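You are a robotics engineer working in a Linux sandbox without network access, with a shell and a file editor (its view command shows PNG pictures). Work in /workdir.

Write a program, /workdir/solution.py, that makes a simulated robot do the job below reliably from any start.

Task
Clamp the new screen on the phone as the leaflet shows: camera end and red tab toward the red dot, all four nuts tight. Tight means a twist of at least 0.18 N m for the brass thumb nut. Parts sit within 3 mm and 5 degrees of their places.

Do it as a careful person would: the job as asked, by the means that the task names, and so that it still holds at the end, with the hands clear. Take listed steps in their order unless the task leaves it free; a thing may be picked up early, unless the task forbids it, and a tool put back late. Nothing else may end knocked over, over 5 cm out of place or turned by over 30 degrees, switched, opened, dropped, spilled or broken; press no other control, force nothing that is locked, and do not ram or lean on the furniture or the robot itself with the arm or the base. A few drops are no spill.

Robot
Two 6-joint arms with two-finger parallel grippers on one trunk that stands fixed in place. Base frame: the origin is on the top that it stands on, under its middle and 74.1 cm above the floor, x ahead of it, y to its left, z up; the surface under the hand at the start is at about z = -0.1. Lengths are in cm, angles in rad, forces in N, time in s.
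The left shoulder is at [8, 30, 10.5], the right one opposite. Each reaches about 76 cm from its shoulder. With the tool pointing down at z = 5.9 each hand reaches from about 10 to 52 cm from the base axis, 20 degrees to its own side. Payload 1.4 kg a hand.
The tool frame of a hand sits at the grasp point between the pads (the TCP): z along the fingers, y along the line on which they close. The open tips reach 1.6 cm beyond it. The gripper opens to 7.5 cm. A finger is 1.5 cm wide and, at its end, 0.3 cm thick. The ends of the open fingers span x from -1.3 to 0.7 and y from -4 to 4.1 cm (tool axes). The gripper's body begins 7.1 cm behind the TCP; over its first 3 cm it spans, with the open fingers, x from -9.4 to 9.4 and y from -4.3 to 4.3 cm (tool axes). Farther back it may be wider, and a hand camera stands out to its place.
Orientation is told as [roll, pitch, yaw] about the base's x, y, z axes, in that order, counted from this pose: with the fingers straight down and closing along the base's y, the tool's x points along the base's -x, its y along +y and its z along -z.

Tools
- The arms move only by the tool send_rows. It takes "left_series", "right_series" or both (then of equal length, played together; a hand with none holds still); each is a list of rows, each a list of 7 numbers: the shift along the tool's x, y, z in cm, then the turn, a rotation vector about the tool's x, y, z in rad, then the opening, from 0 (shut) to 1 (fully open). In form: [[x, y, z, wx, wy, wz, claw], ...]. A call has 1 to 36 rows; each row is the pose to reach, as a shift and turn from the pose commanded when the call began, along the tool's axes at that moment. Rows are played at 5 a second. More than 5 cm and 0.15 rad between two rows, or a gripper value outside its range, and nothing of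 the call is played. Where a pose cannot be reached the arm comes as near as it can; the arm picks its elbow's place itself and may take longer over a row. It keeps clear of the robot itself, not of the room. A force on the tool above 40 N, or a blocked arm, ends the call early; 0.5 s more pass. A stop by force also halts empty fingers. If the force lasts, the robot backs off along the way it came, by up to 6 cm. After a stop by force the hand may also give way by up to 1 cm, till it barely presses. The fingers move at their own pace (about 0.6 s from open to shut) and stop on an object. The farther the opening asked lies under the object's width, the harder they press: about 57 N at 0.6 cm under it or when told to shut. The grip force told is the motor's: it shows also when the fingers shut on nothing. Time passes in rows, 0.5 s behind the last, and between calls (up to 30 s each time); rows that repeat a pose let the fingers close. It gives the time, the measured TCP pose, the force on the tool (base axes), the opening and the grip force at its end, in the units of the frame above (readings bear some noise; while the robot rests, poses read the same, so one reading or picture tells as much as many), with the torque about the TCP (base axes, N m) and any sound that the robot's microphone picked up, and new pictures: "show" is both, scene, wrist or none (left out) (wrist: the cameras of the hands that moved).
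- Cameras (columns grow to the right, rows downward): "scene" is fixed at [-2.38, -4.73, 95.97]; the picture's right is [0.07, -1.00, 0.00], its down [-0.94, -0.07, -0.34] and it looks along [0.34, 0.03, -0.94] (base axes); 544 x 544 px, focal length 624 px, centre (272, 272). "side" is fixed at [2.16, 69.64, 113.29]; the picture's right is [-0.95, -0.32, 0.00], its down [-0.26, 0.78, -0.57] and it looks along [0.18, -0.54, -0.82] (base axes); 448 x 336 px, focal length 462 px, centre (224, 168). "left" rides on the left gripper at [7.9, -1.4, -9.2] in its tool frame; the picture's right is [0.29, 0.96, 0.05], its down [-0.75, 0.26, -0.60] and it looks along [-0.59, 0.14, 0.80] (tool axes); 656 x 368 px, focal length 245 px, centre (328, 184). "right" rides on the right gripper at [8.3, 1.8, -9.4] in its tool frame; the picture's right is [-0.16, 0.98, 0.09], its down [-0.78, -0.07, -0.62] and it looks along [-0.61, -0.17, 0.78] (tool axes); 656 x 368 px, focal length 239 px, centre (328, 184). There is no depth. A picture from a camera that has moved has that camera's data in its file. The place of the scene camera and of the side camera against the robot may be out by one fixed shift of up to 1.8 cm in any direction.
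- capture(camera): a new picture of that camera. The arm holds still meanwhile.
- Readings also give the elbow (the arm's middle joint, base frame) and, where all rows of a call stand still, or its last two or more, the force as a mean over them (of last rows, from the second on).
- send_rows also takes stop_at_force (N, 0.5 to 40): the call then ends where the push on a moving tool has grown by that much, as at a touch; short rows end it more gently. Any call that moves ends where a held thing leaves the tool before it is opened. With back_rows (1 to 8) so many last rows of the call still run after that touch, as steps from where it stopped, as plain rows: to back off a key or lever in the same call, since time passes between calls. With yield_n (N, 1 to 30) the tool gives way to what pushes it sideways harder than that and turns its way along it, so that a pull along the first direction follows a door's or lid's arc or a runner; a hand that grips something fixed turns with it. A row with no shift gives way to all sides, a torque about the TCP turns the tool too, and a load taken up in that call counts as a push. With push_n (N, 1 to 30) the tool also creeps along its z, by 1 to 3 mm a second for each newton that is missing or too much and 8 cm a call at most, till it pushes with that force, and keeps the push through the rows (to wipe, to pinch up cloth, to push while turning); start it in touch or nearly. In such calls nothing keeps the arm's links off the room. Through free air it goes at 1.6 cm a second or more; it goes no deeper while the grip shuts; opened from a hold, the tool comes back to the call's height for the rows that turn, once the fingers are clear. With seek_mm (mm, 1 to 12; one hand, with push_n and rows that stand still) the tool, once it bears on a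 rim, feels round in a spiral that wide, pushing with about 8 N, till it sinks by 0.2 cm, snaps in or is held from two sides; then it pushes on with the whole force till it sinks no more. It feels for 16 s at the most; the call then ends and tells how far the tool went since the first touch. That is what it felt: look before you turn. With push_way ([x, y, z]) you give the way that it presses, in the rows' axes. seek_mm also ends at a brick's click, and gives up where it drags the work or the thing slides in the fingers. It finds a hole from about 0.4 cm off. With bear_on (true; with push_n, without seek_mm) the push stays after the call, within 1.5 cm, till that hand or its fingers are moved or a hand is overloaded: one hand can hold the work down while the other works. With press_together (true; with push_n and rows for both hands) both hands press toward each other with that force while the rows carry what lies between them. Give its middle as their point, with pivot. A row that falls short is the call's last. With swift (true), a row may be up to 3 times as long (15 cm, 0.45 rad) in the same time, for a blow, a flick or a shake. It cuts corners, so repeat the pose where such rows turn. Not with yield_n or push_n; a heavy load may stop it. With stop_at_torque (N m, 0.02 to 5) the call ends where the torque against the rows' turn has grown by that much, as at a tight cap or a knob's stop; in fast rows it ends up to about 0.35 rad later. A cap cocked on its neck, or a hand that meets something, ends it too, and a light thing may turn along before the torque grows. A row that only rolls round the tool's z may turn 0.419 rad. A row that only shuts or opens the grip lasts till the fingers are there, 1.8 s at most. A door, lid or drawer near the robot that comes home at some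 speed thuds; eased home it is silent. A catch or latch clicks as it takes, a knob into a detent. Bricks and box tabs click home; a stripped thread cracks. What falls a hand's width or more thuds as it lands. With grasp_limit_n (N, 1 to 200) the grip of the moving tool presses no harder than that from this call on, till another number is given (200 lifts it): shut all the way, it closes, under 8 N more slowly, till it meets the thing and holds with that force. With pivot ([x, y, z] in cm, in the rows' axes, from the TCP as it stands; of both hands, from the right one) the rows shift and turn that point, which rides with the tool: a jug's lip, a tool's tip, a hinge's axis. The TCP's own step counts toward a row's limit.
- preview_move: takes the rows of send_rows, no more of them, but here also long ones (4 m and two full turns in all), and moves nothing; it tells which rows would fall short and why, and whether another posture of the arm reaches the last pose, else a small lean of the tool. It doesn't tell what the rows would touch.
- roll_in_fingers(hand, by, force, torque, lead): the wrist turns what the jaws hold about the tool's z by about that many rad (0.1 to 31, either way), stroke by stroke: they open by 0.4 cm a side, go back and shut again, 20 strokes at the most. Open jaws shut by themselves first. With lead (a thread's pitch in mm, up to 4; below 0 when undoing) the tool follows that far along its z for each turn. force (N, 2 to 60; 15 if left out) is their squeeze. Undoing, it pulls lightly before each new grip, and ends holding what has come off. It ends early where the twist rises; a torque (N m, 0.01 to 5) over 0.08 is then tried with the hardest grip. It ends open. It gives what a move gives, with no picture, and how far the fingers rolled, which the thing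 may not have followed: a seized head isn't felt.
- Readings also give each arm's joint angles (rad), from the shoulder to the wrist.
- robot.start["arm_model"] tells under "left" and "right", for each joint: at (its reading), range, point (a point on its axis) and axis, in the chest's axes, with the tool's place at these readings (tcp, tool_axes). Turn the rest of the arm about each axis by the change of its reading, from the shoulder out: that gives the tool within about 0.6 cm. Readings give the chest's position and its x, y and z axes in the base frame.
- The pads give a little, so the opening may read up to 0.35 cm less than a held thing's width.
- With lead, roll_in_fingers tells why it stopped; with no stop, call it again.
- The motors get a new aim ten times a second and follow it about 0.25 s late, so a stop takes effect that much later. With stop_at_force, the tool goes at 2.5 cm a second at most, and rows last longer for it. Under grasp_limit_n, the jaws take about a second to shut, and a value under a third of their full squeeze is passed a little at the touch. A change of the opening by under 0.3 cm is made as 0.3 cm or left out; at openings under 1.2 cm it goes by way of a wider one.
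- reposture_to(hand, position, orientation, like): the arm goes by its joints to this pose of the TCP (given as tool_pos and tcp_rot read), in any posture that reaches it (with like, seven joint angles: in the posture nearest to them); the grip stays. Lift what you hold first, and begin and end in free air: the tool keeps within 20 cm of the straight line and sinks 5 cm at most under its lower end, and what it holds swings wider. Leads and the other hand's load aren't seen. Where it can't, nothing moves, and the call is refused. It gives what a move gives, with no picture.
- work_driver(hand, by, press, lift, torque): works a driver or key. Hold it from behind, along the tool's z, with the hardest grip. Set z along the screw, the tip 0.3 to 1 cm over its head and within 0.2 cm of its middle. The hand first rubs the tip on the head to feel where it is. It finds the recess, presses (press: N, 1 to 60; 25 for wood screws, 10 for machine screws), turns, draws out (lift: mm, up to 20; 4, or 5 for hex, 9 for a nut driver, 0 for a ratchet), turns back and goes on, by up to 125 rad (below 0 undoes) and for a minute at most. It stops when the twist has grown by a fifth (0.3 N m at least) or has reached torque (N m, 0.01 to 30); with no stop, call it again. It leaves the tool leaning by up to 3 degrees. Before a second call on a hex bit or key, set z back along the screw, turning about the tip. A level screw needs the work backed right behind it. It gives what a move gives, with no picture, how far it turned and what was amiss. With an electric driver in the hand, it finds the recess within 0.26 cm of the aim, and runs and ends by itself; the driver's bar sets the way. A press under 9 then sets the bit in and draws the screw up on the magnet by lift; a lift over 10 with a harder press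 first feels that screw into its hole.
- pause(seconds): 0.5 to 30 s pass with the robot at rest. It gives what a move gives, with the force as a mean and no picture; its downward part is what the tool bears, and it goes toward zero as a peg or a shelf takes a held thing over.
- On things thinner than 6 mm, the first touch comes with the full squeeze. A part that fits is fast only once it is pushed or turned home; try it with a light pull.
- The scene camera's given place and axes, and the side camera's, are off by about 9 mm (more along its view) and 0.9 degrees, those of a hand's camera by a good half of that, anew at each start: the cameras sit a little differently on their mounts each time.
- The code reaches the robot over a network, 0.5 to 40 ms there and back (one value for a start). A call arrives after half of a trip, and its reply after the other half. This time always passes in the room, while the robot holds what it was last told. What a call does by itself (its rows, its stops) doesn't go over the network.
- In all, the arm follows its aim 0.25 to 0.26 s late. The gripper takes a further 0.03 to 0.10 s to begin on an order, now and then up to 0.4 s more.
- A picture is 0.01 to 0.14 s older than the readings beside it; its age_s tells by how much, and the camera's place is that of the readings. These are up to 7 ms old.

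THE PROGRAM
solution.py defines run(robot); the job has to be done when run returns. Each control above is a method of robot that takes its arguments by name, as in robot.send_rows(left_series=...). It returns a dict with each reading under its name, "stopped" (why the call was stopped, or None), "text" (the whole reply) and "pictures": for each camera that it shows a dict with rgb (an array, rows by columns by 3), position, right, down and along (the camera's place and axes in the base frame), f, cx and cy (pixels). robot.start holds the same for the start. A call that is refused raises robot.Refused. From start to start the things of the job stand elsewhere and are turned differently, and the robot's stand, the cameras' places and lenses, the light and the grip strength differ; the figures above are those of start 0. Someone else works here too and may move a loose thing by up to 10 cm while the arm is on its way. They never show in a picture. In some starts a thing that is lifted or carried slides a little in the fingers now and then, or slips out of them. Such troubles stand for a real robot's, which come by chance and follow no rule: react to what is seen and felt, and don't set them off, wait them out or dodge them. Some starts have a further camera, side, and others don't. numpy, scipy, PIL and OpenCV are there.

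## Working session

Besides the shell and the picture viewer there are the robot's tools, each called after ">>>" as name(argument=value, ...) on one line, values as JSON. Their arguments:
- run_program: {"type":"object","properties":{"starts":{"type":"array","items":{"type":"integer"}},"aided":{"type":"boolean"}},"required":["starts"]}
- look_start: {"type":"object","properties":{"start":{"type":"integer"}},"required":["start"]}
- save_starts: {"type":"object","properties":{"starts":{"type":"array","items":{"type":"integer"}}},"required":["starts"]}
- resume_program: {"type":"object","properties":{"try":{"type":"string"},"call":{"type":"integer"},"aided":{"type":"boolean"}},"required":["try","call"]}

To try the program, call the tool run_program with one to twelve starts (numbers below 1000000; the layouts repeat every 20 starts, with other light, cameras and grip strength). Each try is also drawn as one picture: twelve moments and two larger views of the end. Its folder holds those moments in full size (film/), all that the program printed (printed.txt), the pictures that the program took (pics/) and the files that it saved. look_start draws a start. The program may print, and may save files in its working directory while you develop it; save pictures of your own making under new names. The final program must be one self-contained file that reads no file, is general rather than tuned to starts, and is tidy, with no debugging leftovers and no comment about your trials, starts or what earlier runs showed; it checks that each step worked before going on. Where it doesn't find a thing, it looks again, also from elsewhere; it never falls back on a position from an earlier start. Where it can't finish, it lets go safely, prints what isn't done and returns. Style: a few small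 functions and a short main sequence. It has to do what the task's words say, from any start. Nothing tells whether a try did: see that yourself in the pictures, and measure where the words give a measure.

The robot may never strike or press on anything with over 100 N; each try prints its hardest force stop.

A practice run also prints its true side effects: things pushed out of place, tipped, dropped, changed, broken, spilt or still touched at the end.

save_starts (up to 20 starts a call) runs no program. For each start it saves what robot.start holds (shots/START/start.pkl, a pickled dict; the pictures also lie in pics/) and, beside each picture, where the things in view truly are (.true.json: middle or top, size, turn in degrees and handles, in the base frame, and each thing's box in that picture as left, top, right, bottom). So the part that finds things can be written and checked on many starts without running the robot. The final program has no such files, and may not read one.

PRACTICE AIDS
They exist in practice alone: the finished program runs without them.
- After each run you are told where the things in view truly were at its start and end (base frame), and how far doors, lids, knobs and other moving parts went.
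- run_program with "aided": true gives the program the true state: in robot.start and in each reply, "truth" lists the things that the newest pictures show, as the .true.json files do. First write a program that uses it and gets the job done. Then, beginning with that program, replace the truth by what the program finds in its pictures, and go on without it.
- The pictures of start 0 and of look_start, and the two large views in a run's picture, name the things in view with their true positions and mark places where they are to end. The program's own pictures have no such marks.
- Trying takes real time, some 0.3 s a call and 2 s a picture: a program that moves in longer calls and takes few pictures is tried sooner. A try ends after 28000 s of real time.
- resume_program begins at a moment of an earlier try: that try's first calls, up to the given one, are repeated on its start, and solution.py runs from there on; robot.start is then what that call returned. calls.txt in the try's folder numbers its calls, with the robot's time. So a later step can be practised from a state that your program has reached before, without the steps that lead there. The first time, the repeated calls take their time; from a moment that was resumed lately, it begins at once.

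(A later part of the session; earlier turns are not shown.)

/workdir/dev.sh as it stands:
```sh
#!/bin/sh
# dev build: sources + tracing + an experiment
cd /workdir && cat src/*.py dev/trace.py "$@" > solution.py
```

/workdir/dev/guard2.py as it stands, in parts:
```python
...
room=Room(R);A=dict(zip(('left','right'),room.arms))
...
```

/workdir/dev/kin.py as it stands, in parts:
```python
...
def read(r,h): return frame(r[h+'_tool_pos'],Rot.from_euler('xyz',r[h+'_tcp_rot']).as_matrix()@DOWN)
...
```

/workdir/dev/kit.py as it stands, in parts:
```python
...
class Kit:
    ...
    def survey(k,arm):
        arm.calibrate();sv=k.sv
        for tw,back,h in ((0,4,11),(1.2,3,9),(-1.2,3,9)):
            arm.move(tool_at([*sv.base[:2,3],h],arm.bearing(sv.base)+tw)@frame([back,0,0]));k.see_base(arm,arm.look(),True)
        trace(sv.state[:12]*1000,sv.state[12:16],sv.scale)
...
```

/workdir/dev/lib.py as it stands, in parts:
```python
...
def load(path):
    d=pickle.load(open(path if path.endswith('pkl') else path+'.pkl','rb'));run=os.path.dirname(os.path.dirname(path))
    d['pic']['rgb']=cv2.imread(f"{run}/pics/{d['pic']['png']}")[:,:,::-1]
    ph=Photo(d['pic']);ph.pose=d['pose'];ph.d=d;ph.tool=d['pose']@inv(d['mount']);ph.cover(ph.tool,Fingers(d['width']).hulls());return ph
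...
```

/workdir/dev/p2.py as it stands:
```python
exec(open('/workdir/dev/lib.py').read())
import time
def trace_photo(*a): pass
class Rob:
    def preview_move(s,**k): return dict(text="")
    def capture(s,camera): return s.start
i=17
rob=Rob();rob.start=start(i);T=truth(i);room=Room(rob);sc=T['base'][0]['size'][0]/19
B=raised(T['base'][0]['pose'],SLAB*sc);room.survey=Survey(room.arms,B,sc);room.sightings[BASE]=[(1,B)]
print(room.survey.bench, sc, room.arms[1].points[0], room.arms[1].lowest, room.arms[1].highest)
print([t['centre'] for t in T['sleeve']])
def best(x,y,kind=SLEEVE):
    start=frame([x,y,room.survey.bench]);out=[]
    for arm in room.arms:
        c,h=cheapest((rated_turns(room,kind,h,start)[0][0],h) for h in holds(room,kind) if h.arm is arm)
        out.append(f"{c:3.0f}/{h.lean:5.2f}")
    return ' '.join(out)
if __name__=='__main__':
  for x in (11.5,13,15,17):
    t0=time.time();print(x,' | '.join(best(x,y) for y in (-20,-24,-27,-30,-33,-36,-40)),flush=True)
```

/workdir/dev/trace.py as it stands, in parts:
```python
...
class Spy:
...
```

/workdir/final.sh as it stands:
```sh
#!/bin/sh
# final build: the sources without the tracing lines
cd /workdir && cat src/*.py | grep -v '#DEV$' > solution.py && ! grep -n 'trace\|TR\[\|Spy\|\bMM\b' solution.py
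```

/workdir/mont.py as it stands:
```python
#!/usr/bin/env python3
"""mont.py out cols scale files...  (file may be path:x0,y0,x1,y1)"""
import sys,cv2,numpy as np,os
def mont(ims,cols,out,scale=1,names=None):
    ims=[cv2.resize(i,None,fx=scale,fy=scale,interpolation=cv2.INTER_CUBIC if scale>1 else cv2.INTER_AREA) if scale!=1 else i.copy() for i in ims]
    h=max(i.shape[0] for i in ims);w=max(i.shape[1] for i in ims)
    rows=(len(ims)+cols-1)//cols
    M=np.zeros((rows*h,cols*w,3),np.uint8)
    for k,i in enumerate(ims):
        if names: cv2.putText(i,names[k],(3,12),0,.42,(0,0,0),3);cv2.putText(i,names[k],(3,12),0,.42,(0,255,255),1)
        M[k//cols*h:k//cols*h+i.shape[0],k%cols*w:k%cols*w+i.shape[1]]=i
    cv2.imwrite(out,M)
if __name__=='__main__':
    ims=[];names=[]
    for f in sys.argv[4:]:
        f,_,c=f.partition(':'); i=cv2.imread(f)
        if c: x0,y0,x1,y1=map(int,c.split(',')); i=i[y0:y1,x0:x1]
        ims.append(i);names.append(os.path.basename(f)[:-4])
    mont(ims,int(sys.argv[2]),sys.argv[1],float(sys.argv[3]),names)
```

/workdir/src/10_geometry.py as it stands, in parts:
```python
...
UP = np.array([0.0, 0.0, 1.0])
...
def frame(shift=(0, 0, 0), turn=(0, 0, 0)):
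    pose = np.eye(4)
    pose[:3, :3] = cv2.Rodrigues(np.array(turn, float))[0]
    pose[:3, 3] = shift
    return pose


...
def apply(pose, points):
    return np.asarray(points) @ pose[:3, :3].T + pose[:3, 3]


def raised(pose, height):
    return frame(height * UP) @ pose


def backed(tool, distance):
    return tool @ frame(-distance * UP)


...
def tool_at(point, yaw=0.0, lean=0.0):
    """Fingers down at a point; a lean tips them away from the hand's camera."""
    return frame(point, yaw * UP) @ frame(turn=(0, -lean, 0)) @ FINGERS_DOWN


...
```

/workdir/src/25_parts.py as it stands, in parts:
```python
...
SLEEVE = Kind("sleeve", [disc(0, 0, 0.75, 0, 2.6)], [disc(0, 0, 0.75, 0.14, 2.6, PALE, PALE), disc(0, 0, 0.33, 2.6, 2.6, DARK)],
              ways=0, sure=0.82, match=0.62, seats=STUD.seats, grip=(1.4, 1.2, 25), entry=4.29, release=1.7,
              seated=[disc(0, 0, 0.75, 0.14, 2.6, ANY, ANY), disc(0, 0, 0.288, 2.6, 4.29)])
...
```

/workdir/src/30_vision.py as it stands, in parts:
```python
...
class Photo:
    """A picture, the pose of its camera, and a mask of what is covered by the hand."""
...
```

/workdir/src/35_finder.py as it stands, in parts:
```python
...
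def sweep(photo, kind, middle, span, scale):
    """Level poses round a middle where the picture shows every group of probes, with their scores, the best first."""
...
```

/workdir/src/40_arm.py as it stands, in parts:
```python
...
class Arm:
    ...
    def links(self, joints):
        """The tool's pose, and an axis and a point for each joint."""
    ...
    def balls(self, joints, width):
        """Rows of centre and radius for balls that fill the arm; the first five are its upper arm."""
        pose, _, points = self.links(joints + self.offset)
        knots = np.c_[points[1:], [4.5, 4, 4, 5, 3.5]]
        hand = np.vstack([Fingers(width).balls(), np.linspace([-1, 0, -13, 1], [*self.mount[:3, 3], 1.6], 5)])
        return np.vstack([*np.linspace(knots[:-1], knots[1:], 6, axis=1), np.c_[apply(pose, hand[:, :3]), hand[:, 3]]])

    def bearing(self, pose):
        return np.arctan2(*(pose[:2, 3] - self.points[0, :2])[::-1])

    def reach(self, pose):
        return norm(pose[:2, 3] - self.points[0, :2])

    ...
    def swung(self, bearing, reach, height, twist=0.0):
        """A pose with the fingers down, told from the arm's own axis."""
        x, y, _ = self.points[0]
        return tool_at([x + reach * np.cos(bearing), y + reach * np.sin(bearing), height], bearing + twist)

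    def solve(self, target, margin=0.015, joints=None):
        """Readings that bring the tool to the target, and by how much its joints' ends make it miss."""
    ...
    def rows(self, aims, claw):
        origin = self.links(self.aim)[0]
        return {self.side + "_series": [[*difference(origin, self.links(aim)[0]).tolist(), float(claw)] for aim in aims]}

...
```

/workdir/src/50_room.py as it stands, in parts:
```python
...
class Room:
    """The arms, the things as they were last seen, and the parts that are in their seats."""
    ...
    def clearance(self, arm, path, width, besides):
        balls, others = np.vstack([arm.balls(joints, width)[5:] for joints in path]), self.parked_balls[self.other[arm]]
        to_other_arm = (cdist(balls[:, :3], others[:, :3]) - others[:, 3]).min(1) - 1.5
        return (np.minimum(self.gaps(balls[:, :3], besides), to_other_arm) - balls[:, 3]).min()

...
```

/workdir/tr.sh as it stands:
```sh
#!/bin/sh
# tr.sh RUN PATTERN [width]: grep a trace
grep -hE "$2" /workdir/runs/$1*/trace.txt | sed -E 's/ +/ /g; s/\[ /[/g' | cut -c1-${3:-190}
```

```bash
cd /workdir && cat > dev/p3.py <<'EOF'
__name__='x'
exec(open('/workdir/dev/p2.py').read())
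L,R=room.arms
def detail(arm,x,y,lean,tw):
    start=frame([x,y,room.survey.bench]);h=SLEEVE.tips*sc+0.6
    tool=backed(tool_at([x,y,room.survey.bench+h+0.45*abs(lean)],arm.bearing(start)+tw,lean),1)
    j,miss=arm.solve(tool,0.05)
    return f"{lean:5.2f} tw{tw:4.1f} miss {miss:4.1f} clr {room.clearance(arm,[j],3.1,[tool]):5.1f} j {j.round(2)} wrist {arm.reach(tool @ frame([-4.4, 0, -16.5])):.0f} up {arm.solve(raised(tool, 4), joints=j)[1]:.1f}"
for lean in (-0.4,-0.65,-0.9,-1.1,-1.3):
    print('R',detail(R,12.6,-30.2,lean,0))
for berth in ((-0.2,25,12),(-0.9,24,12),(-1.4,24,20),(-0.2,30,40)):
    R.berth=R.swung(*berth);room.parked_balls[R]=np.vstack([R.balls(R.solve(R.berth)[0], 0)[:18], [*apply(R.berth, [-2, 0, -10]), 9]])
    print(berth,R.solve(R.berth),R.links(R.solve(R.berth)[0])[2].round(0).tolist())
    for lean in (0.55,0.68,0.9,1.1):
        print('  L',detail(L,12.6,-30.2,lean,0))
EOF
python3 dev/p3.py; cat dev/guard4.py
```

```text
-0.9 1.0315789473684212 [  6.   -30.     6.41] [-2.558 -1.511  0.06  -1.511  0.06  -2.034] [2.994 2.034 3.029 1.511 3.082 2.034]
[[13.7, -21.7, 0.5], [35.4, -15.7, 0.5], [25.7, -33.5, 0.5], [18.8, -19.0, 0.5]]
R -0.40 tw 0.0 miss  0.0 clr  -1.2 j [-0.03 -0.09  2.51  1.13  1.57  0.  ] wrist 17 up 0.0
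R -0.65 tw 0.0 miss  0.0 clr  -1.2 j [-0.03  0.21  2.39  1.19  1.57 -0.  ] wrist 21 up 0.0
R -0.90 tw 0.0 miss  0.0 clr  -1.2 j [-0.03  0.48  2.28  1.28  1.57 -0.  ] wrist 23 up 0.0
R -1.10 tw 0.0 miss  0.0 clr  -1.1 j [-0.03  0.69  2.19  1.36  1.57 -0.  ] wrist 24 up 0.1
R -1.30 tw 0.0 miss  0.0 clr  -1.1 j [-0.03  0.88  2.11  1.45  1.57 -0.  ] wrist 25 up 0.9
(-0.2, 25, 12) (array([-0.2  ,  0.083,  1.759,  1.299,  1.571, -0.   ]), np.float64(2.8980168021850035e-05)) [[6.0, -30.0, 6.0], [8.0, -30.0, 10.0], [10.0, -31.0, 37.0], [35.0, -36.0, 36.0], [39.0, -37.0, 29.0], [35.0, -36.0, 25.0]]
  L  0.55 tw 0.0 miss  0.0 clr  -6.5 j [1.46 1.17 0.47 0.94 1.57 0.  ] wrist 55 up 7.3
  L  0.68 tw 0.0 miss  0.0 clr  -5.0 j [1.46 0.93 0.99 0.54 1.57 0.  ] wrist 53 up 0.0
  L  0.90 tw 0.0 miss  0.0 clr  -4.8 j [1.46 0.76 1.42 0.06 1.57 0.  ] wrist 50 up 0.0
  L  1.10 tw 0.0 miss  0.0 clr  -3.8 j [ 1.46  0.71  1.68 -0.35  1.57  0.  ] wrist 47 up 0.0
(-0.9, 24, 12) (array([-0.9  ,  0.045,  1.8  ,  1.297,  1.571, -0.   ]), np.float64(6.536573646662156e-05)) [[6.0, -30.0, 6.0], [7.0, -32.0, 10.0], [8.0, -33.0, 37.0], [24.0, -52.0, 36.0], [26.0, -55.0, 29.0], [24.0, -52.0, 25.0]]
  L  0.55 tw 0.0 miss  0.0 clr  -4.6 j [1.46 1.17 0.47 0.94 1.57 0.  ] wrist 55 up 7.3
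  L  0.68 tw 0.0 miss  0.0 clr  -4.4 j [1.46 0.93 0.99 0.54 1.57 0.  ] wrist 53 up 0.0
  L  0.90 tw 0.0 miss  0.0 clr  -3.8 j [1.46 0.76 1.42 0.06 1.57 0.  ] wrist 50 up 0.0
  L  1.10 tw 0.0 miss  0.0 clr  -3.8 j [ 1.46  0.71  1.68 -0.35  1.57  0.  ] wrist 47 up 0.0
(-1.4, 24, 20) (array([-1.4  , -0.034,  1.549,  1.496,  1.571, -0.   ]), np.float64(0.6703608413521341)) [[6.0, -30.0, 6.0], [6.0, -32.0, 10.0], [6.0, -31.0, 37.0], [10.0, -55.0, 44.0], [11.0, -60.0, 37.0], [11.0, -56.0, 33.0]]
  L  0.55 tw 0.0 miss  0.0 clr  -3.9 j [1.46 1.17 0.47 0.94 1.57 0.  ] wrist 55 up 7.3
  L  0.68 tw 0.0 miss  0.0 clr  -3.7 j [1.46 0.93 0.99 0.54 1.57 0.  ] wrist 53 up 0.0
  L  0.90 tw 0.0 miss  0.0 clr  -3.8 j [1.46 0.76 1.42 0.06 1.57 0.  ] wrist 50 up 0.0
  L  1.10 tw 0.0 miss  0.0 clr  -3.8 j [ 1.46  0.71  1.68 -0.35  1.57  0.  ] wrist 47 up 0.0
(-0.2, 30, 40) (array([-0.2  , -0.016,  0.809,  1.496,  1.571,  0.   ]), np.float64(4.331037634619164)) [[6.0, -30.0, 6.0], [8.0, -30.0, 10.0], [8.0, -30.0, 37.0], [21.0, -33.0, 58.0], [29.0, -35.0, 56.0], [29.0, -35.0, 51.0]]
  L  0.55 tw 0.0 miss  0.0 clr  -5.7 j [1.46 1.17 0.47 0.94 1.57 0.  ] wrist 55 up 7.3
  L  0.68 tw 0.0 miss  0.0 clr  -5.0 j [1.46 0.93 0.99 0.54 1.57 0.  ] wrist 53 up 0.0
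  L  0.90 tw 0.0 miss  0.0 clr  -4.8 j [1.46 0.76 1.42 0.06 1.57 0.  ] wrist 50 up 0.0
  L  1.10 tw 0.0 miss  0.0 clr  -3.8 j [ 1.46  0.71  1.68 -0.35  1.57  0.  ] wrist 47 up 0.0
__name__='x';exec(open('/workdir/dev/guard2.py').read())
from scipy.optimize import minimize
S=[d for d in D if A[d[0]].reach(d[2])<20 and norm(d[2][:2,3])>22]
T=np.array([A[d[0]].pose(d[1]) for d in S]);b=np.array([d[4]>0 for d in S]);short=np.array([d[4] for d in S])
P=np.array([A[d[0]].links(d[1])[2] for d in S]);sg=np.array([1 if d[0]=='right' else -1 for d in S])
J=np.array([d[1] for d in S]);lean=np.array([d[3] for d in S]);r=np.array([A[d[0]].reach(d[2]) for d in S]);tw=np.array([A[d[0]].twist(d[2]) for d in S]);be=np.array([A[d[0]].bearing(d[2]) for d in S])
im=np.full((1000,1500,3),255,np.uint8)
for k in range(len(S)):
    col=(0,0,255) if b[k] else (0,160,0)
    if lean[k]<-.3 and abs(tw[k])<1.5: cv2.circle(im,(int(100+T[k,0,3]*25),int(500+(T[k,1,3]*sg[k]+30)*25)),int(3+T[k,2,3]),col,-1)
    if T[k,0,3]>13.5 and lean[k]<-.3: cv2.circle(im,(int(950+(lean[k]<-.5)*370+tw[k]*75),int(900-(r[k]-6)*60)),4,col,-1)
cv2.rectangle(im,(int(100+2.5*25),250),(int(100+9.5*25),750),(0,0,0));cv2.circle(im,(250,500),250,(200,200,200))
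for x in range(10,16): cv2.line(im,(100+25*x,0),(100+25*x,1000),(220,220,220));cv2.putText(im,str(x),(90+25*x,20),0,.4,(0,0,0))
for q in (8,10,12,14,16,18): cv2.putText(im,str(q),(750,int(900-(q-6)*60)),0,.5,(0,0,0))
cv2.imwrite('/tmp/m.png',cv2.resize(im,None,fx=.8,fy=.8,interpolation=cv2.INTER_AREA))
```

```bash
cd /workdir && cat > dev/guard5.py <<'EOF'
def run(robot):
    robot = Spy(robot); room = Room(robot); arm = room.arms[1]; bench=-0.3
    def short(tool):
        reply = arm.robot.preview_move(**arm.rows(np.linspace(arm.aim, arm.solve(tool)[0], 4)[1:], 3.1 / 7.5))
        return sum(map(float, re.findall(r"3 \(.*body; short by ([\d.]+)", reply["text"]))), reply["text"]
    for x, y in ((11, -30), (12.6, -30), (14, -30), (15.5, -30), (17, -30), (11, -26), (12.6, -26), (14, -26), (11, -23), (12.6, -23), (11, -20)):
        out = []
        for tw in (0, 0.8, -0.8):
            for lean in (-0.4, -0.55, -0.65, -0.8):
                start = frame([x, y, bench])
                tool = backed(tool_at([x, y, bench + 1.8 + 0.45 * abs(lean)], arm.bearing(start) + tw, lean), 1)
                s, text = short(tool); out.append(f"{s:.1f}")
            out.append('|')
        for roll in (1.57, -1.57):
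            for lean in (-0.65, -0.9, -1.1):
                tool = backed(tool_at([x, y, bench + 1.0], arm.bearing(start), lean), 1) @ frame(turn=roll * UP)
                s, _ = short(tool); out.append(f"{s:.1f}")
            out.append('|')
        print(x, y, *out)
    print(short(backed(tool_at([12.6, -30, 1.8], 0, -0.65), 1))[1])
EOF
./dev.sh dev/guard5.py
```

```text
(no output)
```

>>> run_program(starts=[137], aided=true)

```text
start 137: the program ran to its end; ended at 5 s after 199 calls; force stops 0; side effects: none; picture: runs/051_start137/film.png
truly, at the start (base frame, cm): press base middle [17.2, -2.1, 2.1], turned 14.0 degrees; screenless phone middle [27.9, 13.2, 1.0], turned 179.0 degrees; red-tabbed screen middle [26.5, 23.5, 0.7], turned -176.0 degrees; orange press pad middle [40.7, 17.3, -0.4], turned -80.0 degrees; press plate middle [39.8, -1.1, 0.8], turned -52.0 degrees; white stop sleeve middle [13.7, -21.7, 0.5], turned 74.0 degrees; white stop sleeve middle [35.4, -15.7, 0.5], turned -49.0 degrees; white stop sleeve middle [25.7, -33.5, 0.5], turned -175.0 degrees; white stop sleeve middle [18.8, -19.0, 0.5], turned 19.0 degrees; brass thumb nut middle [25.7, -24.2, -0.2], turned 142.0 degrees; brass thumb nut middle [32.0, -20.3, -0.2], turned 110.0 degrees; brass thumb nut middle [47.3, -28.9, -0.2], turned -77.0 degrees; brass thumb nut middle [41.7, -24.2, -0.2], turned -100.0 degrees; green button middle [35.1, 33.6, -0.4], turned -43.0 degrees; charge gauge middle [25.5, 39.4, 0.5], turned -83.0 degrees; torch block middle [32.0, 48.5, -0.1], turned 161.0 degrees
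truly, at the end (base frame, cm): press base middle [17.2, -2.1, 2.1], turned 14.0 degrees; screenless phone middle [27.9, 13.2, 1.0], turned 179.0 degrees; red-tabbed screen middle [26.5, 23.5, 0.7], turned -176.0 degrees; orange press pad middle [40.7, 17.3, -0.4], turned -80.0 degrees; press plate middle [39.8, -1.1, 0.8], turned -52.0 degrees; white stop sleeve middle [13.7, -21.7, 0.5], turned 74.0 degrees; white stop sleeve middle [35.4, -15.7, 0.5], turned -49.0 degrees; white stop sleeve middle [25.7, -33.5, 0.5], turned -175.0 degrees; white stop sleeve middle [18.8, -19.0, 0.5], turned 19.0 degrees; brass thumb nut middle [25.7, -24.2, -0.2], turned 142.0 degrees; brass thumb nut middle [32.0, -20.3, -0.2], turned 110.0 degrees; brass thumb nut middle [47.3, -28.9, -0.2], turned -77.0 degrees; brass thumb nut middle [41.7, -24.2, -0.2], turned -100.0 degrees; green button middle [35.1, 33.6, -0.4], turned -43.0 degrees; charge gauge middle [25.5, 39.4, 0.5], turned -83.0 degrees; torch block middle [32.0, 48.5, -0.1], turned 161.0 degrees
11 -30 6.2 4.8 3.8 2.1 | 6.9 5.8 4.9 3.5 | 2.1 1.9 1.8 1.5 | 3.8 2.6 2.1 | 3.8 2.6 2.0 |
12.6 -30 4.7 3.1 1.9 0.0 | 5.5 4.1 3.2 1.8 | 0.0 0.0 0.0 0.0 | 1.8 0.9 0.0 | 1.6 0.9 0.0 |
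14 -30 3.3 1.6 0.5 0.0 | 4.1 2.7 1.7 0.0 | 0.0 0.0 0.0 0.0 | 0.0 0.0 0.0 | 0.0 0.0 0.0 |
15.5 -30 1.8 0.0 0.0 0.0 | 2.4 1.0 0.0 0.0 | 0.0 0.0 0.0 0.0 | 0.0 0.0 0.0 | 0.0 0.0 0.0 |
17 -30 0.0 0.0 0.0 0.0 | 0.6 0.0 0.0 0.0 | 0.0 0.0 0.0 0.0 | 0.0 0.0 0.0 | 0.0 0.0 0.0 |
11 -26 5.3 3.7 2.5 1.7 | 5.5 4.8 4.7 4.5 | 0.0 0.0 0.0 0.0 | 2.4 1.7 1.0 | 3.6 2.7 1.8 |
12.6 -26 3.7 1.9 0.7 0.0 | 4.3 3.0 2.5 2.5 | 0.0 0.0 0.0 0.0 | 0.4 0.0 0.0 | 1.6 0.3 0.0 |
14 -26 2.3 0.5 0.0 0.0 | 3.0 1.6 1.0 0.7 | 0.0 0.0 0.0 0.0 | 0.0 0.0 0.0 | 0.0 0.0 0.0 |
11 -23 3.3 1.7 1.6 1.3 | 4.3 4.1 4.1 3.9 | 0.0 0.0 0.0 0.0 | 1.6 1.6 1.4 | 3.5 2.8 2.2 |
12.6 -23 2.0 0.0 0.0 0.0 | 2.7 2.5 2.3 2.2 | 0.0 0.0 0.0 0.0 | 0.0 0.0 0.0 | 1.7 0.8 0.0 |
11 -20 0.0 0.0 0.0 0.0 | 2.9 2.7 2.5 2.3 | 0.0 0.0 0.0 0.0 | 1.7 1.5 1.2 | 2.4 2.0 1.7 |
right hand would fall short: row 3 (row 3: the arm would meet the robot's body; short by 1.9 cm and 0.035 rad; no clear posture reaches the last pose from here; it does with the tool turned by [-0.14, 0.192, 0.105] rad about the base axes)
```

```bash
cd /workdir && ./final.sh; grep -n "def distance" -A12 src/20_shapes.py; cat > dev/t20.py <<'EOF'
exec(open('/workdir/dev/lib.py').read())
import json
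for n in ('363_right',):
    d=json.load(open(f'/workdir/runs/049_start137/pics/{n}.json'));print({k:v for k,v in d.items() if k in('position','along')})
    d['rgb']=cv2.imread(f'/workdir/runs/049_start137/pics/{n}.png')[:,:,::-1]
    ph=Photo(d);print(sweep(ph,SLEEVE,np.array([14,-30,-.9]),6,1.03)[0])
EOF
python3 dev/t20.py; sed -n 225,327p runs/049_start137/calls.txt | awk '{print $4}' | uniq -c | tr '\n' ' '
```

```text
52:    def distance(self, points):
53-        return (points @ self.planes.T - self.offsets)[:, :-1].max(1)
54-
55-    def hides(self, eye, points):
56-        gap = self.offsets + np.r_[[0.12] * len(self.out), -0.02, 0] - points @ self.planes.T
57-        rate = (eye - points) @ self.planes.T + 1e-9
58-        return np.where(rate < 0, gap / rate, 0).max(1) < np.where(rate > 0, gap / rate, 1).min(1)
59-
60-
61-def box(x, y, half_x, half_y, *rest, radius=0.0):
62-    arc = np.linspace(0, np.pi / 2, 5 if radius else 1)
63-    return Solid([[x + a * (half_x - radius) + radius * np.cos(t + k * np.pi / 2),
64-                   y + b * (half_y - radius) + radius * np.sin(t + k * np.pi / 2)]
{'position': [16.74, -27.07, 17.77], 'along': [0.0707, -0.1454, -0.9869]}
(np.float32(1.0), array([[  1.   ,   0.   ,   0.   ,  13.073],
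       [  0.   ,   1.   ,   0.   , -29.444],
       [  0.   ,   0.   ,   1.   ,  -0.9  ],
       [  0.   ,   0.   ,   0.   ,   1.   ]]))
      3 send_rows       2 capture      18 preview_move       1 send_rows       1 capture       1 send_rows       1 capture       1 send_rows       1 capture       1 send_rows       1 capture       6 send_rows       1 capture       4 send_rows       1 capture       1 send_rows       1 capture       1 send_rows       1 capture      16 send_rows       2 capture       2 send_rows       1 capture       1 send_rows       3 capture       1 send_rows       1 capture       1 send_rows       2 capture       1 send_rows       2 capture      22 preview_move       1 send_rows 
```

```bash
cd /workdir && cat dev/pads.py; python3 dev/pads.py 2>&1 | tail -32 | cut -c1-170; ./tr.sh 050_start138 'TROUBLE|PLAN|see |down|held|DRAW|sweep phone' 200 | head -40
```

```text
import glob,re,numpy as np,os,pickle
rows=[]
num=lambda s:[float(x) for x in re.findall(r'-?\d+\.?\d*',s)]
for f in sorted(glob.glob('/workdir/runs/0[34]*/trace.txt')):
    sc=None;cur=None;base=None
    for l in open(f):
        if l.split('] ')[1].startswith('survey [') and '[([' in l: base=num(l.split('[([')[1])[:4]
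        if 'PLAN pad' in l: cur=dict(run=f[14:-10],plan=l.split()[5:7],held=[])
        if cur is None: continue
        if ' held ' in l and ' mv ' not in l and 'TROUBLE' not in l:
            m=re.search(r'held (\S+) \d+ \[(.*?)\] (\S+)',l);cur['held'].append((float(m[1]),num(m[2]),float(m[3])))
        if ' down ' in l: cur['down']=num(l.split('down')[1])[1:4]
        if ' DIP ' in l: cur['dip']=num(l.split('DIP')[1])[:3]
        if ' sink ' in l: cur['gap']=num(l.split('sink')[1])[0]
        if 'SEATED pad' in l and cur['held'] and 'dip' in cur:
            v=num(l.split('SEATED pad')[1]);cur['off']=v[2:5];cur['true']=np.hypot(v[6]-base[0],v[7]-base[1])*10 if len(v)>7 and base else np.nan;rows.append(cur);cur=None
        elif 'SEATED' in l or 'PLAN' in l and 'PLAN pad' not in l: cur=None
for r in sorted(rows,key=lambda r:r['held'][0][2]):
    print(r['run'][:14].ljust(14),*r['plan'],'w',r['held'][0][2],'sh',r['held'][0][0],'dz',r['held'][0][1][2],'down',r.get('down',[0,0,0])[2],'dip',r['dip'],'gap',r['gap'],'off',r['off'],'true %.1f'%r['true'])
044_start111   left 0 w 5.705 sh 0.951 dz -1.34 down -2.86 dip [-0.16, -0.12, 0.44] gap 0.016 off [-1.23, -1.35, 2.42] true 1.4
031_start82    left 0 w 5.709 sh 0.811 dz -1.0 down 1.21 dip [-1.26, 1.04, -3.02] gap 0.063 off [-0.83, 0.57, 0.94] true 1.0
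035_start70    left 0 w 5.715 sh 0.73 dz -0.96 down -7.13 dip [-1.45, -0.35, -2.07] gap -0.012 off [-0.86, 0.2, 0.82] true 1.4
047_start63    left 0 w 5.716 sh 0.768 dz -1.18 down -0.92 dip [-0.17, 0.76, -2.71] gap 0.089 off [-0.23, 0.65, 1.25] true 1.0
042_start110   left 0 w 5.718 sh 0.983 dz -1.41 down -0.63 dip [-2.62, -1.75, -4.03] gap -0.052 off [-2.65, -1.58, 2.93] true 3.2
048_start123   left 0 w 5.718 sh 0.946 dz -1.1 down -0.22 dip [-1.01, 0.22, -2.16] gap -0.099 off [-0.87, -0.81, 1.17] true 1.4
041_start110   left 0 w 5.722 sh 0.888 dz -1.2 down 1.08 dip [-0.35, -0.28, -0.94] gap -0.131 off [-0.44, 0.89, 0.93] true 1.0
031_start66    left 0 w 5.723 sh 0.763 dz -1.33 down -0.65 dip [0.3, -1.82, -1.38] gap -0.077 off [-0.13, -1.52, 1.21] true 1.0
039_start91    left 0 w 5.727 sh 0.975 dz -0.96 down 6.42 dip [-1.43, 0.67, -1.97] gap -0.119 off [-1.19, 1.06, 0.86] true 1.0
039_start69    left 0 w 5.728 sh 0.944 dz -0.99 down 2.25 dip [-1.3, -0.8, -2.39] gap -0.085 off [-1.48, -0.69, 0.92] true 1.0
035_start83    left 0 w 5.732 sh 0.807 dz -1.57 down -3.63 dip [-2.05, 1.39, -1.94] gap 0.011 off [-2.09, 0.91, 2.12] true 1.4
048_start122   left 0 w 5.739 sh 0.967 dz -1.59 down -0.6 dip [-0.83, 0.8, -2.75] gap 0.087 off [-1.18, 0.47, 1.26] true 1.4
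048_start126   left 0 w 5.74 sh 0.963 dz -1.38 down -0.76 dip [-0.06, -1.24, -3.4] gap 0.013 off [-0.53, -0.87, 0.65] true 1.4
039_start90    left 0 w 5.741 sh 0.968 dz -1.36 down -0.58 dip [-2.39, -1.0, -2.79] gap 0.068 off [-1.99, -0.43, 2.43] true 2.0
042_start86    left 0 w 5.741 sh 0.983 dz -1.1 down -1.47 dip [-1.76, -2.21, -2.61] gap 0.094 off [-0.95, -0.58, 0.51] true 1.0
042_start98    left 0.4 w 5.744 sh 0.84 dz 2.71 down 0.85 dip [0.28, -1.48, -2.91] gap 0.039 off [-0.64, -1.5, 0.22] true 2.0
048_start120   left 0.2 w 5.744 sh 0.926 dz 2.59 down -2.29 dip [-0.46, -1.6, -1.54] gap 0.046 off [-0.52, -1.49, 0.02] true 1.4
039_start83    left 0 w 5.746 sh 0.601 dz -1.71 down 8.25 dip [-0.9, 0.49, -3.75] gap -0.016 off [-1.53, 0.42, 0.82] true 1.0
047_start86    left 0 w 5.747 sh 0.851 dz -1.15 down -0.16 dip [-0.26, -0.82, -1.51] gap -0.068 off [-1.05, 0.4, 1.12] true 1.0
044_start86    left 0 w 5.752 sh 0.984 dz -0.79 down -0.15 dip [0.78, -0.31, -5.31] gap -0.177 off [-0.01, -0.06, 0.38] true 0.0
035_start66    left 0 w 5.753 sh 0.806 dz -0.92 down 0.45 dip [-0.06, 0.54, -3.18] gap 0.037 off [-0.71, 0.81, 1.07] true 1.0
035_start69    left 0 w 5.763 sh 0.961 dz -1.22 down -6.44 dip [-0.3, -1.5, -3.18] gap 0.035 off [-1.03, -0.94, -6.34] true 1.0
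047_start67    right -0.2 w 5.773 sh 0.965 dz 1.91 down -0.02 dip [-0.92, -1.01, -2.49] gap 0.083 off [1.47, 0.99, 1.62] true 1.4
039_start70    left 0 w 5.78 sh 0.888 dz -1.12 down -1.35 dip [-1.47, -1.09, -6.03] gap -0.254 off [-1.42, -0.61, 0.85] true 1.0
035_start82    left 0 w 5.784 sh 0.976 dz -0.77 down 4.53 dip [-1.67, 1.19, -2.83] gap 0.08 off [-1.55, 0.4, 2.22] true 1.4
044_start81    left 0.4 w 5.816 sh 0.966 dz -1.06 down -3.28 dip [0.91, -0.47, -2.43] gap 0.089 off [0.23, -0.7, 0.32] true 1.4
048_start121   left 0 w 5.829 sh 0.973 dz -0.66 down 0.2 dip [-0.82, 0.73, -1.36] gap -0.128 off [-0.37, -0.72, 0.76] true 1.0
031_start72    left 0 w 5.837 sh 0.968 dz -0.82 down 3.08 dip [-2.83, -0.75, -1.06] gap -0.545 off [-2.16, -0.56, 0.48] true 1.4
044_start99    left 0 w 5.84 sh 0.984 dz -0.79 down 0.46 dip [-1.11, -1.28, -3.86] gap -0.059 off [-1.83, -0.37, 0.88] true 2.0
044_start93    left 0.2 w 5.844 sh 0.983 dz -0.48 down -0.11 dip [0.85, -0.95, -0.36] gap -0.135 off [1.01, -1.69, 0.41] true 2.2
044_start95    left 0.4 w 5.851 sh 0.98 dz -0.94 down -0.01 dip [-1.1, 0.57, -2.59] gap 0.028 off [2.52, 0.36, 1.61] true 1.0
035_start61    left 0 w 5.875 sh 0.961 dz -1.15 down -3.88 dip [0.24, 0.62, -1.73] gap 0.069 off [-0.36, 0.31, 0.82] true 0.0
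[21 40s] sweep phone [(0.76, [29.5, 29.1])]
[23 48s] PLAN phone 9.686 left 0 ([29.5, 29.1], 24, 0.0) ([25.0, -15.0], 49, 1.7) None
[25 56s] see phone 0.993 374 [0.99] [2.71 1.99 8.45 -9.43 -5.18 20.52] [([29.5, 28.5, 1.8], 180.0, 0)]
[27 58s] see phone 0.993 374 [0.99] [-0.02 0.79 -0.06 0.54 0.08 -2.67] [([29.5, 28.5, 1.8], 180.0, 0)]
[30 62s] down 0 [-0.53 0.05 0. 3.95 -5.69 -4.44]
[33 65s] held 0.993 359 [0.28 0.12 -0.34 0. 0.01 0.74] 5.901 [([29.1, 28.5, 4.7], 180.0, 1)]
[34 68s] mv l [27. 11.7 11.04] lag [0 0 0 0 0 0] F [-0.2, 0.6, -0.3] w 3.08 0.1 [('stopped', 'stopped in row 9 (left hand): the held thing left the tool; the commanded pose is now the measured one'), 
[34 68s] TROUBLE the left arm was stopped (stopped in row 9 (left hand): the held thing left the tool; the commanded pose is now the measured one) 
[41 79s] sweep phone [(0.64, [28.5, 23.0])]
[42 79s] sweep phone [(0.64, [28.5, 23.0])]
[44 85s] sweep phone []
[45 85s] sweep phone [(0.62, [28.5, 23.0])]
[48 93s] sweep phone [(0.77, [28.3, 23.1])]
[50 97s] PLAN phone 35.114 left -0.2 ([28.3, 23.1], 23, 0.3) ([22.0, -18.0], 51, 1.8) None
[52 105s] see phone 0.992 373 [0.99] [3.22 3.42 2.38 241.53 5.49 45.06] [([28.3, 22.4, 1.1], -179.0, 15)]
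[54 108s] see phone 0.992 374 [0.99] [0.12 -0.45 -0.44 6.28 -7.39 -0.91] [([28.3, 22.4, 1.1], -179.0, 15)]
[57 112s] down 0 [-2.04 -2.52 14.56 26.18 -0.07 4.8 ]
[59 116s] TROUBLE the fingers get no hold of the phone 
[61 119s] sweep phone [(0.62, [28.5, 23.0])]
[62 119s] PLAN phone 34.665 left 0 ([28.0, 22.8], 23, 0.4) ([25.0, -15.0], 49, -2.0) None
[64 129s] see phone 0.993 374 [0.99] [-0.72 -1.34 0.14 4.98 6.51 4.77] [([28.3, 22.4, 1.1], -179.0, 15)]
[66 131s] see phone 0.993 374 [0.99] [-0.14 1.2 -0.91 -0.35 -0.59 -5.48] [([28.3, 22.4, 1.1], -179.0, 15)]
[69 136s] down 0 [0.64 -3.59 14.64 36.22 1.14 8.71]
[71 139s] TROUBLE the fingers get no hold of the phone 
[73 144s] sweep phone [(0.64, [28.5, 23.0])]
[74 144s] sweep phone [(0.71, [28.3, 23.0])]
[76 149s] sweep phone []
[77 149s] sweep phone [(0.64, [28.5, 23.0])]
[80 157s] sweep phone [(0.69, [28.3, 23.1])]
[81 157s] sweep phone []
[84 167s] sweep phone []
[85 167s] sweep phone [(0.65, [28.5, 23.0])]
[88 177s] sweep phone [(0.7, [28.5, 23.1])]
[89 177s] sweep phone [(0.73, [28.3, 23.0])]
[92 188s] sweep phone []
[93 188s] sweep phone [(0.63, [28.5, 23.0])]
[96 195s] sweep phone []
[97 195s] sweep phone [(0.64, [28.5, 23.0])]
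[100 202s] sweep phone []
[101 202s] sweep phone [(0.63, [28.5, 23.0])]
```

```bash
cd /workdir && cmp solution.py old/solution_049.py; ./tr.sh 050_start138 'TROUBLE|PLAN|see |down|held |DRAW|SEATED' 170 | sed -n '18,48p'; ls runs/050_start138/dbg | grep jpg | sed -n '8,16p' | tr '\n' ' '; python3 dev/pads.py 2>&1 | head -12 | cut -c1-170; ./mont.py v/m.png 2 0.5 runs/050_start138/dbg/0052_l.jpg runs/050_start138/dbg/0054_l.jpg
```

```text
[137 289s] TROUBLE no phone is to be seen 
[148 311s] PLAN phone 35.847 left 0 ([28.1, 22.8], 23, 0.3) ([16.0, -15.0], 46, 0.9) None
[150 319s] see phone 0.993 374 [0.99] [-0.49 0.21 0.39 0.74 -0.92 2.13] [([28.3, 22.4, 1.1], -179.0, 15)]
[152 321s] see phone 0.978 372 [0.98] [0.46 0.43 -0.17 -1.14 -0.54 -1.92] [([28.3, 22.4, 1.1], -179.0, 15)]
[155 326s] down 0 [0.96 -1.88 14.28 29.64 5.52 10.87]
[157 329s] TROUBLE the fingers get no hold of the phone 
[160 333s] PLAN phone 37.929 left 0.2 ([28.1, 22.7], 23, 0.4) ([43.0, -6.0], 52, 0.3) None
[162 343s] see phone 0.993 374 [0.99] [0.12 -1.67 0.63 3.15 2.25 5.04] [([28.3, 22.4, 1.1], -179.0, 15)]
[164 345s] see phone 0.993 374 [0.99] [0.36 0.96 -0.52 0.03 -0.99 -2.67] [([28.3, 22.4, 1.1], -179.0, 15)]
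[167 349s] down 0 [-4.15 -0.68 4.14 14.6 -26.33 3.18]
[170 352s] held 0.979 357 [-0.48 0.32 -0.2 2.9 2.56 -3.63] 5.891 [([27.4, 23.1, 3.8], -179.0, 15)]
[181 366s] PLAN phone 4.335 right 0.2 ([43.1, -6.1], 44, -1.1) ([31.6, 10.8], 48, 0.6) (0, 0, 0.6)
[184 377s] see phone 0.991 336 [0.99] [3.26 -0.59 -5.19 10.94 -3.42 0.48] [([43.2, -6.3, 0.3], 151.0, 0)]
[186 379s] see phone 0.992 359 [0.99] [-1.33 1.01 -0.18 3.55 0.89 -3.78] [([43.2, -6.3, 0.3], 151.0, 0)]
[189 383s] down 0 [-0.58 1.87 -1.6 -11.02 0.57 1.58]
[192 386s] held 0.993 355 [-0.12 -0.3 -0.24 -2.59 3.57 -1.11] 5.901 [([42.3, -6.7, 2.0], 151.0, 2)]
[194 392s] held 0.993 355 [0. 0.01 -0.01 1.05 0.04 -0.39] 5.901 [([31.7, 10.0, 4.8], -88.0, 1)]
[197 395s] held 0.993 355 [0.4 -0.05 0.15 1.93 -59.62 -2.33] 5.911 [([31.7, 10.4, 4.5], -87.0, 3)]
[206 404s] held 0.929 345 [-0.04 0.05 0.01 12.19 8.47 -2.08] 5.911 [([31.6, 10.5, 2.4], -87.0, 0)]
[209 407s] SEATED phone 0.925 308 [0.48 0.4 0.92] 0.007 [([31.6, 10.5, 2.4], -87.0, 0)]
[212 413s] PLAN screen 10.33 left 0 ([26.6, 37.8], 22, -0.4) ([13.0, 12.0], 19, 1.1) None
[214 421s] see screen 0.98 140 [0.98] [2.27 1.36 7.91 -9.98 -18.15 17.76] [([26.7, 37.2, 1.6], 174.0, 0)]
[216 422s] see screen 0.965 139 [0.96] [-0.4 0.56 0.01 -6.14 -0.4 0.59] [([26.7, 37.2, 1.6], 174.0, 0)]
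[218 425s] down 0 [0.82 -0.11 0.06 7.67 -1.46 -2.07]
[221 429s] held 0.904 114 [0.98 0.16 -0.11 -1.12 7. -0.17] 5.91 [([26.4, 37.1, 4.5], 174.0, 0)]
[222 432s] mv l [24.58 15.71 11.15] lag [0 0 0 0 0 0] F [-0.4, -0.3, -0.2] w 4.18 0.0 [('stopped', 'stopped in row 13 (left hand): the held thing left the tool; the comma
[222 432s] TROUBLE the left arm was stopped (stopped in row 13 (left hand): the held thing left the tool; the commanded pose is now the measured one) 
[230 443s] PLAN screen 38.052 left 0 ([30.9, 21.8], 26, 0.3) ([16.0, 6.0], 26, -2.0) None
[232 452s] see screen 0.978 140 [0.98] [-1.13 -3.68 1.53 292.48 4.02 76.62] [([31.2, 22.0, 1.0], -177.0, 17)]
[234 455s] see screen 0.859 134 [0.86] [0.18 -1.5 0.33 -2.09 -7.2 4.05] [([31.2, 22.0, 1.0], -177.0, 17)]
[237 460s] down 0 [-3.39 1.17 18.01 11.44 -0.03 5.02]
0025_l.jpg 0027_l.jpg 0033_l.jpg 0052_l.jpg 0054_l.jpg 0064_l.jpg 0066_l.jpg 0150_l.jpg 0152_l.jpg 039_start87    left 0.2 w 5.351 sh 0.791 dz 8.28 down 2.52 dip [0.46, -1.6, 1.5] gap 0.416 off [-1.24, 1.96, 0.78] true 2.2
047_start67    right 0 w 5.399 sh 0.779 dz 7.97 down -0.81 dip [1.34, 1.66, 1.44] gap 0.462 off [1.35, 2.9, 2.71] true 3.6
039_start92    left 0 w 5.497 sh 0.817 dz 5.97 down 10.71 dip [2.35, -0.53, 3.69] gap 0.434 off [1.2, -0.62, 0.47] true 2.0
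031_start77    left 0 w 5.513 sh 0.833 dz 6.15 down 0.31 dip [-1.52, 0.7, 0.57] gap 0.393 off [-1.42, 0.37, 0.65] true 1.4
031_start61    left 0 w 5.537 sh 0.751 dz 6.11 down -5.36 dip [-0.41, -0.08, 0.48] gap 0.394 off [-0.96, -0.05, 0.74] true 1.0
031_start80    left 0 w 5.577 sh 0.682 dz 4.0 down 6.57 dip [-1.18, -1.18, 0.02] gap 0.171 off [-1.62, -0.98, 1.35] true 1.4
048_start124   left 0 w 5.588 sh 0.877 dz 5.74 down -0.67 dip [-0.96, 0.15, -0.84] gap 0.195 off [1.17, 0.44, 0.96] true 1.0
039_start84    left 0.2 w 5.596 sh 0.862 dz 5.16 down -6.17 dip [-1.09, 0.12, -0.22] gap 0.231 off [1.35, -1.14, 0.22] true 2.0
035_start73    left 0.2 w 5.597 sh 0.867 dz 5.28 down -2.59 dip [-0.05, -0.72, 0.33] gap 0.287 off [0.56, -0.67, 0.38] true 1.0
031_start76    left 0 w 5.599 sh 0.82 dz 5.2 down 10.15 dip [-1.66, -2.18, -0.88] gap 0.225 off [-1.99, -0.14, 1.08] true 2.2
031_start64    left 0 w 5.61 sh 0.892 dz 4.96 down 4.27 dip [-1.55, 0.43, -1.73] gap 0.049 off [1.15, -0.34, 0.89] true 1.0
035_start79    left 0 w 5.615 sh 0.624 dz 1.51 down 3.51 dip [-0.52, -1.32, -2.23] gap 0.095 off [-1.81, -1.04, 0.26] true 2.2
```

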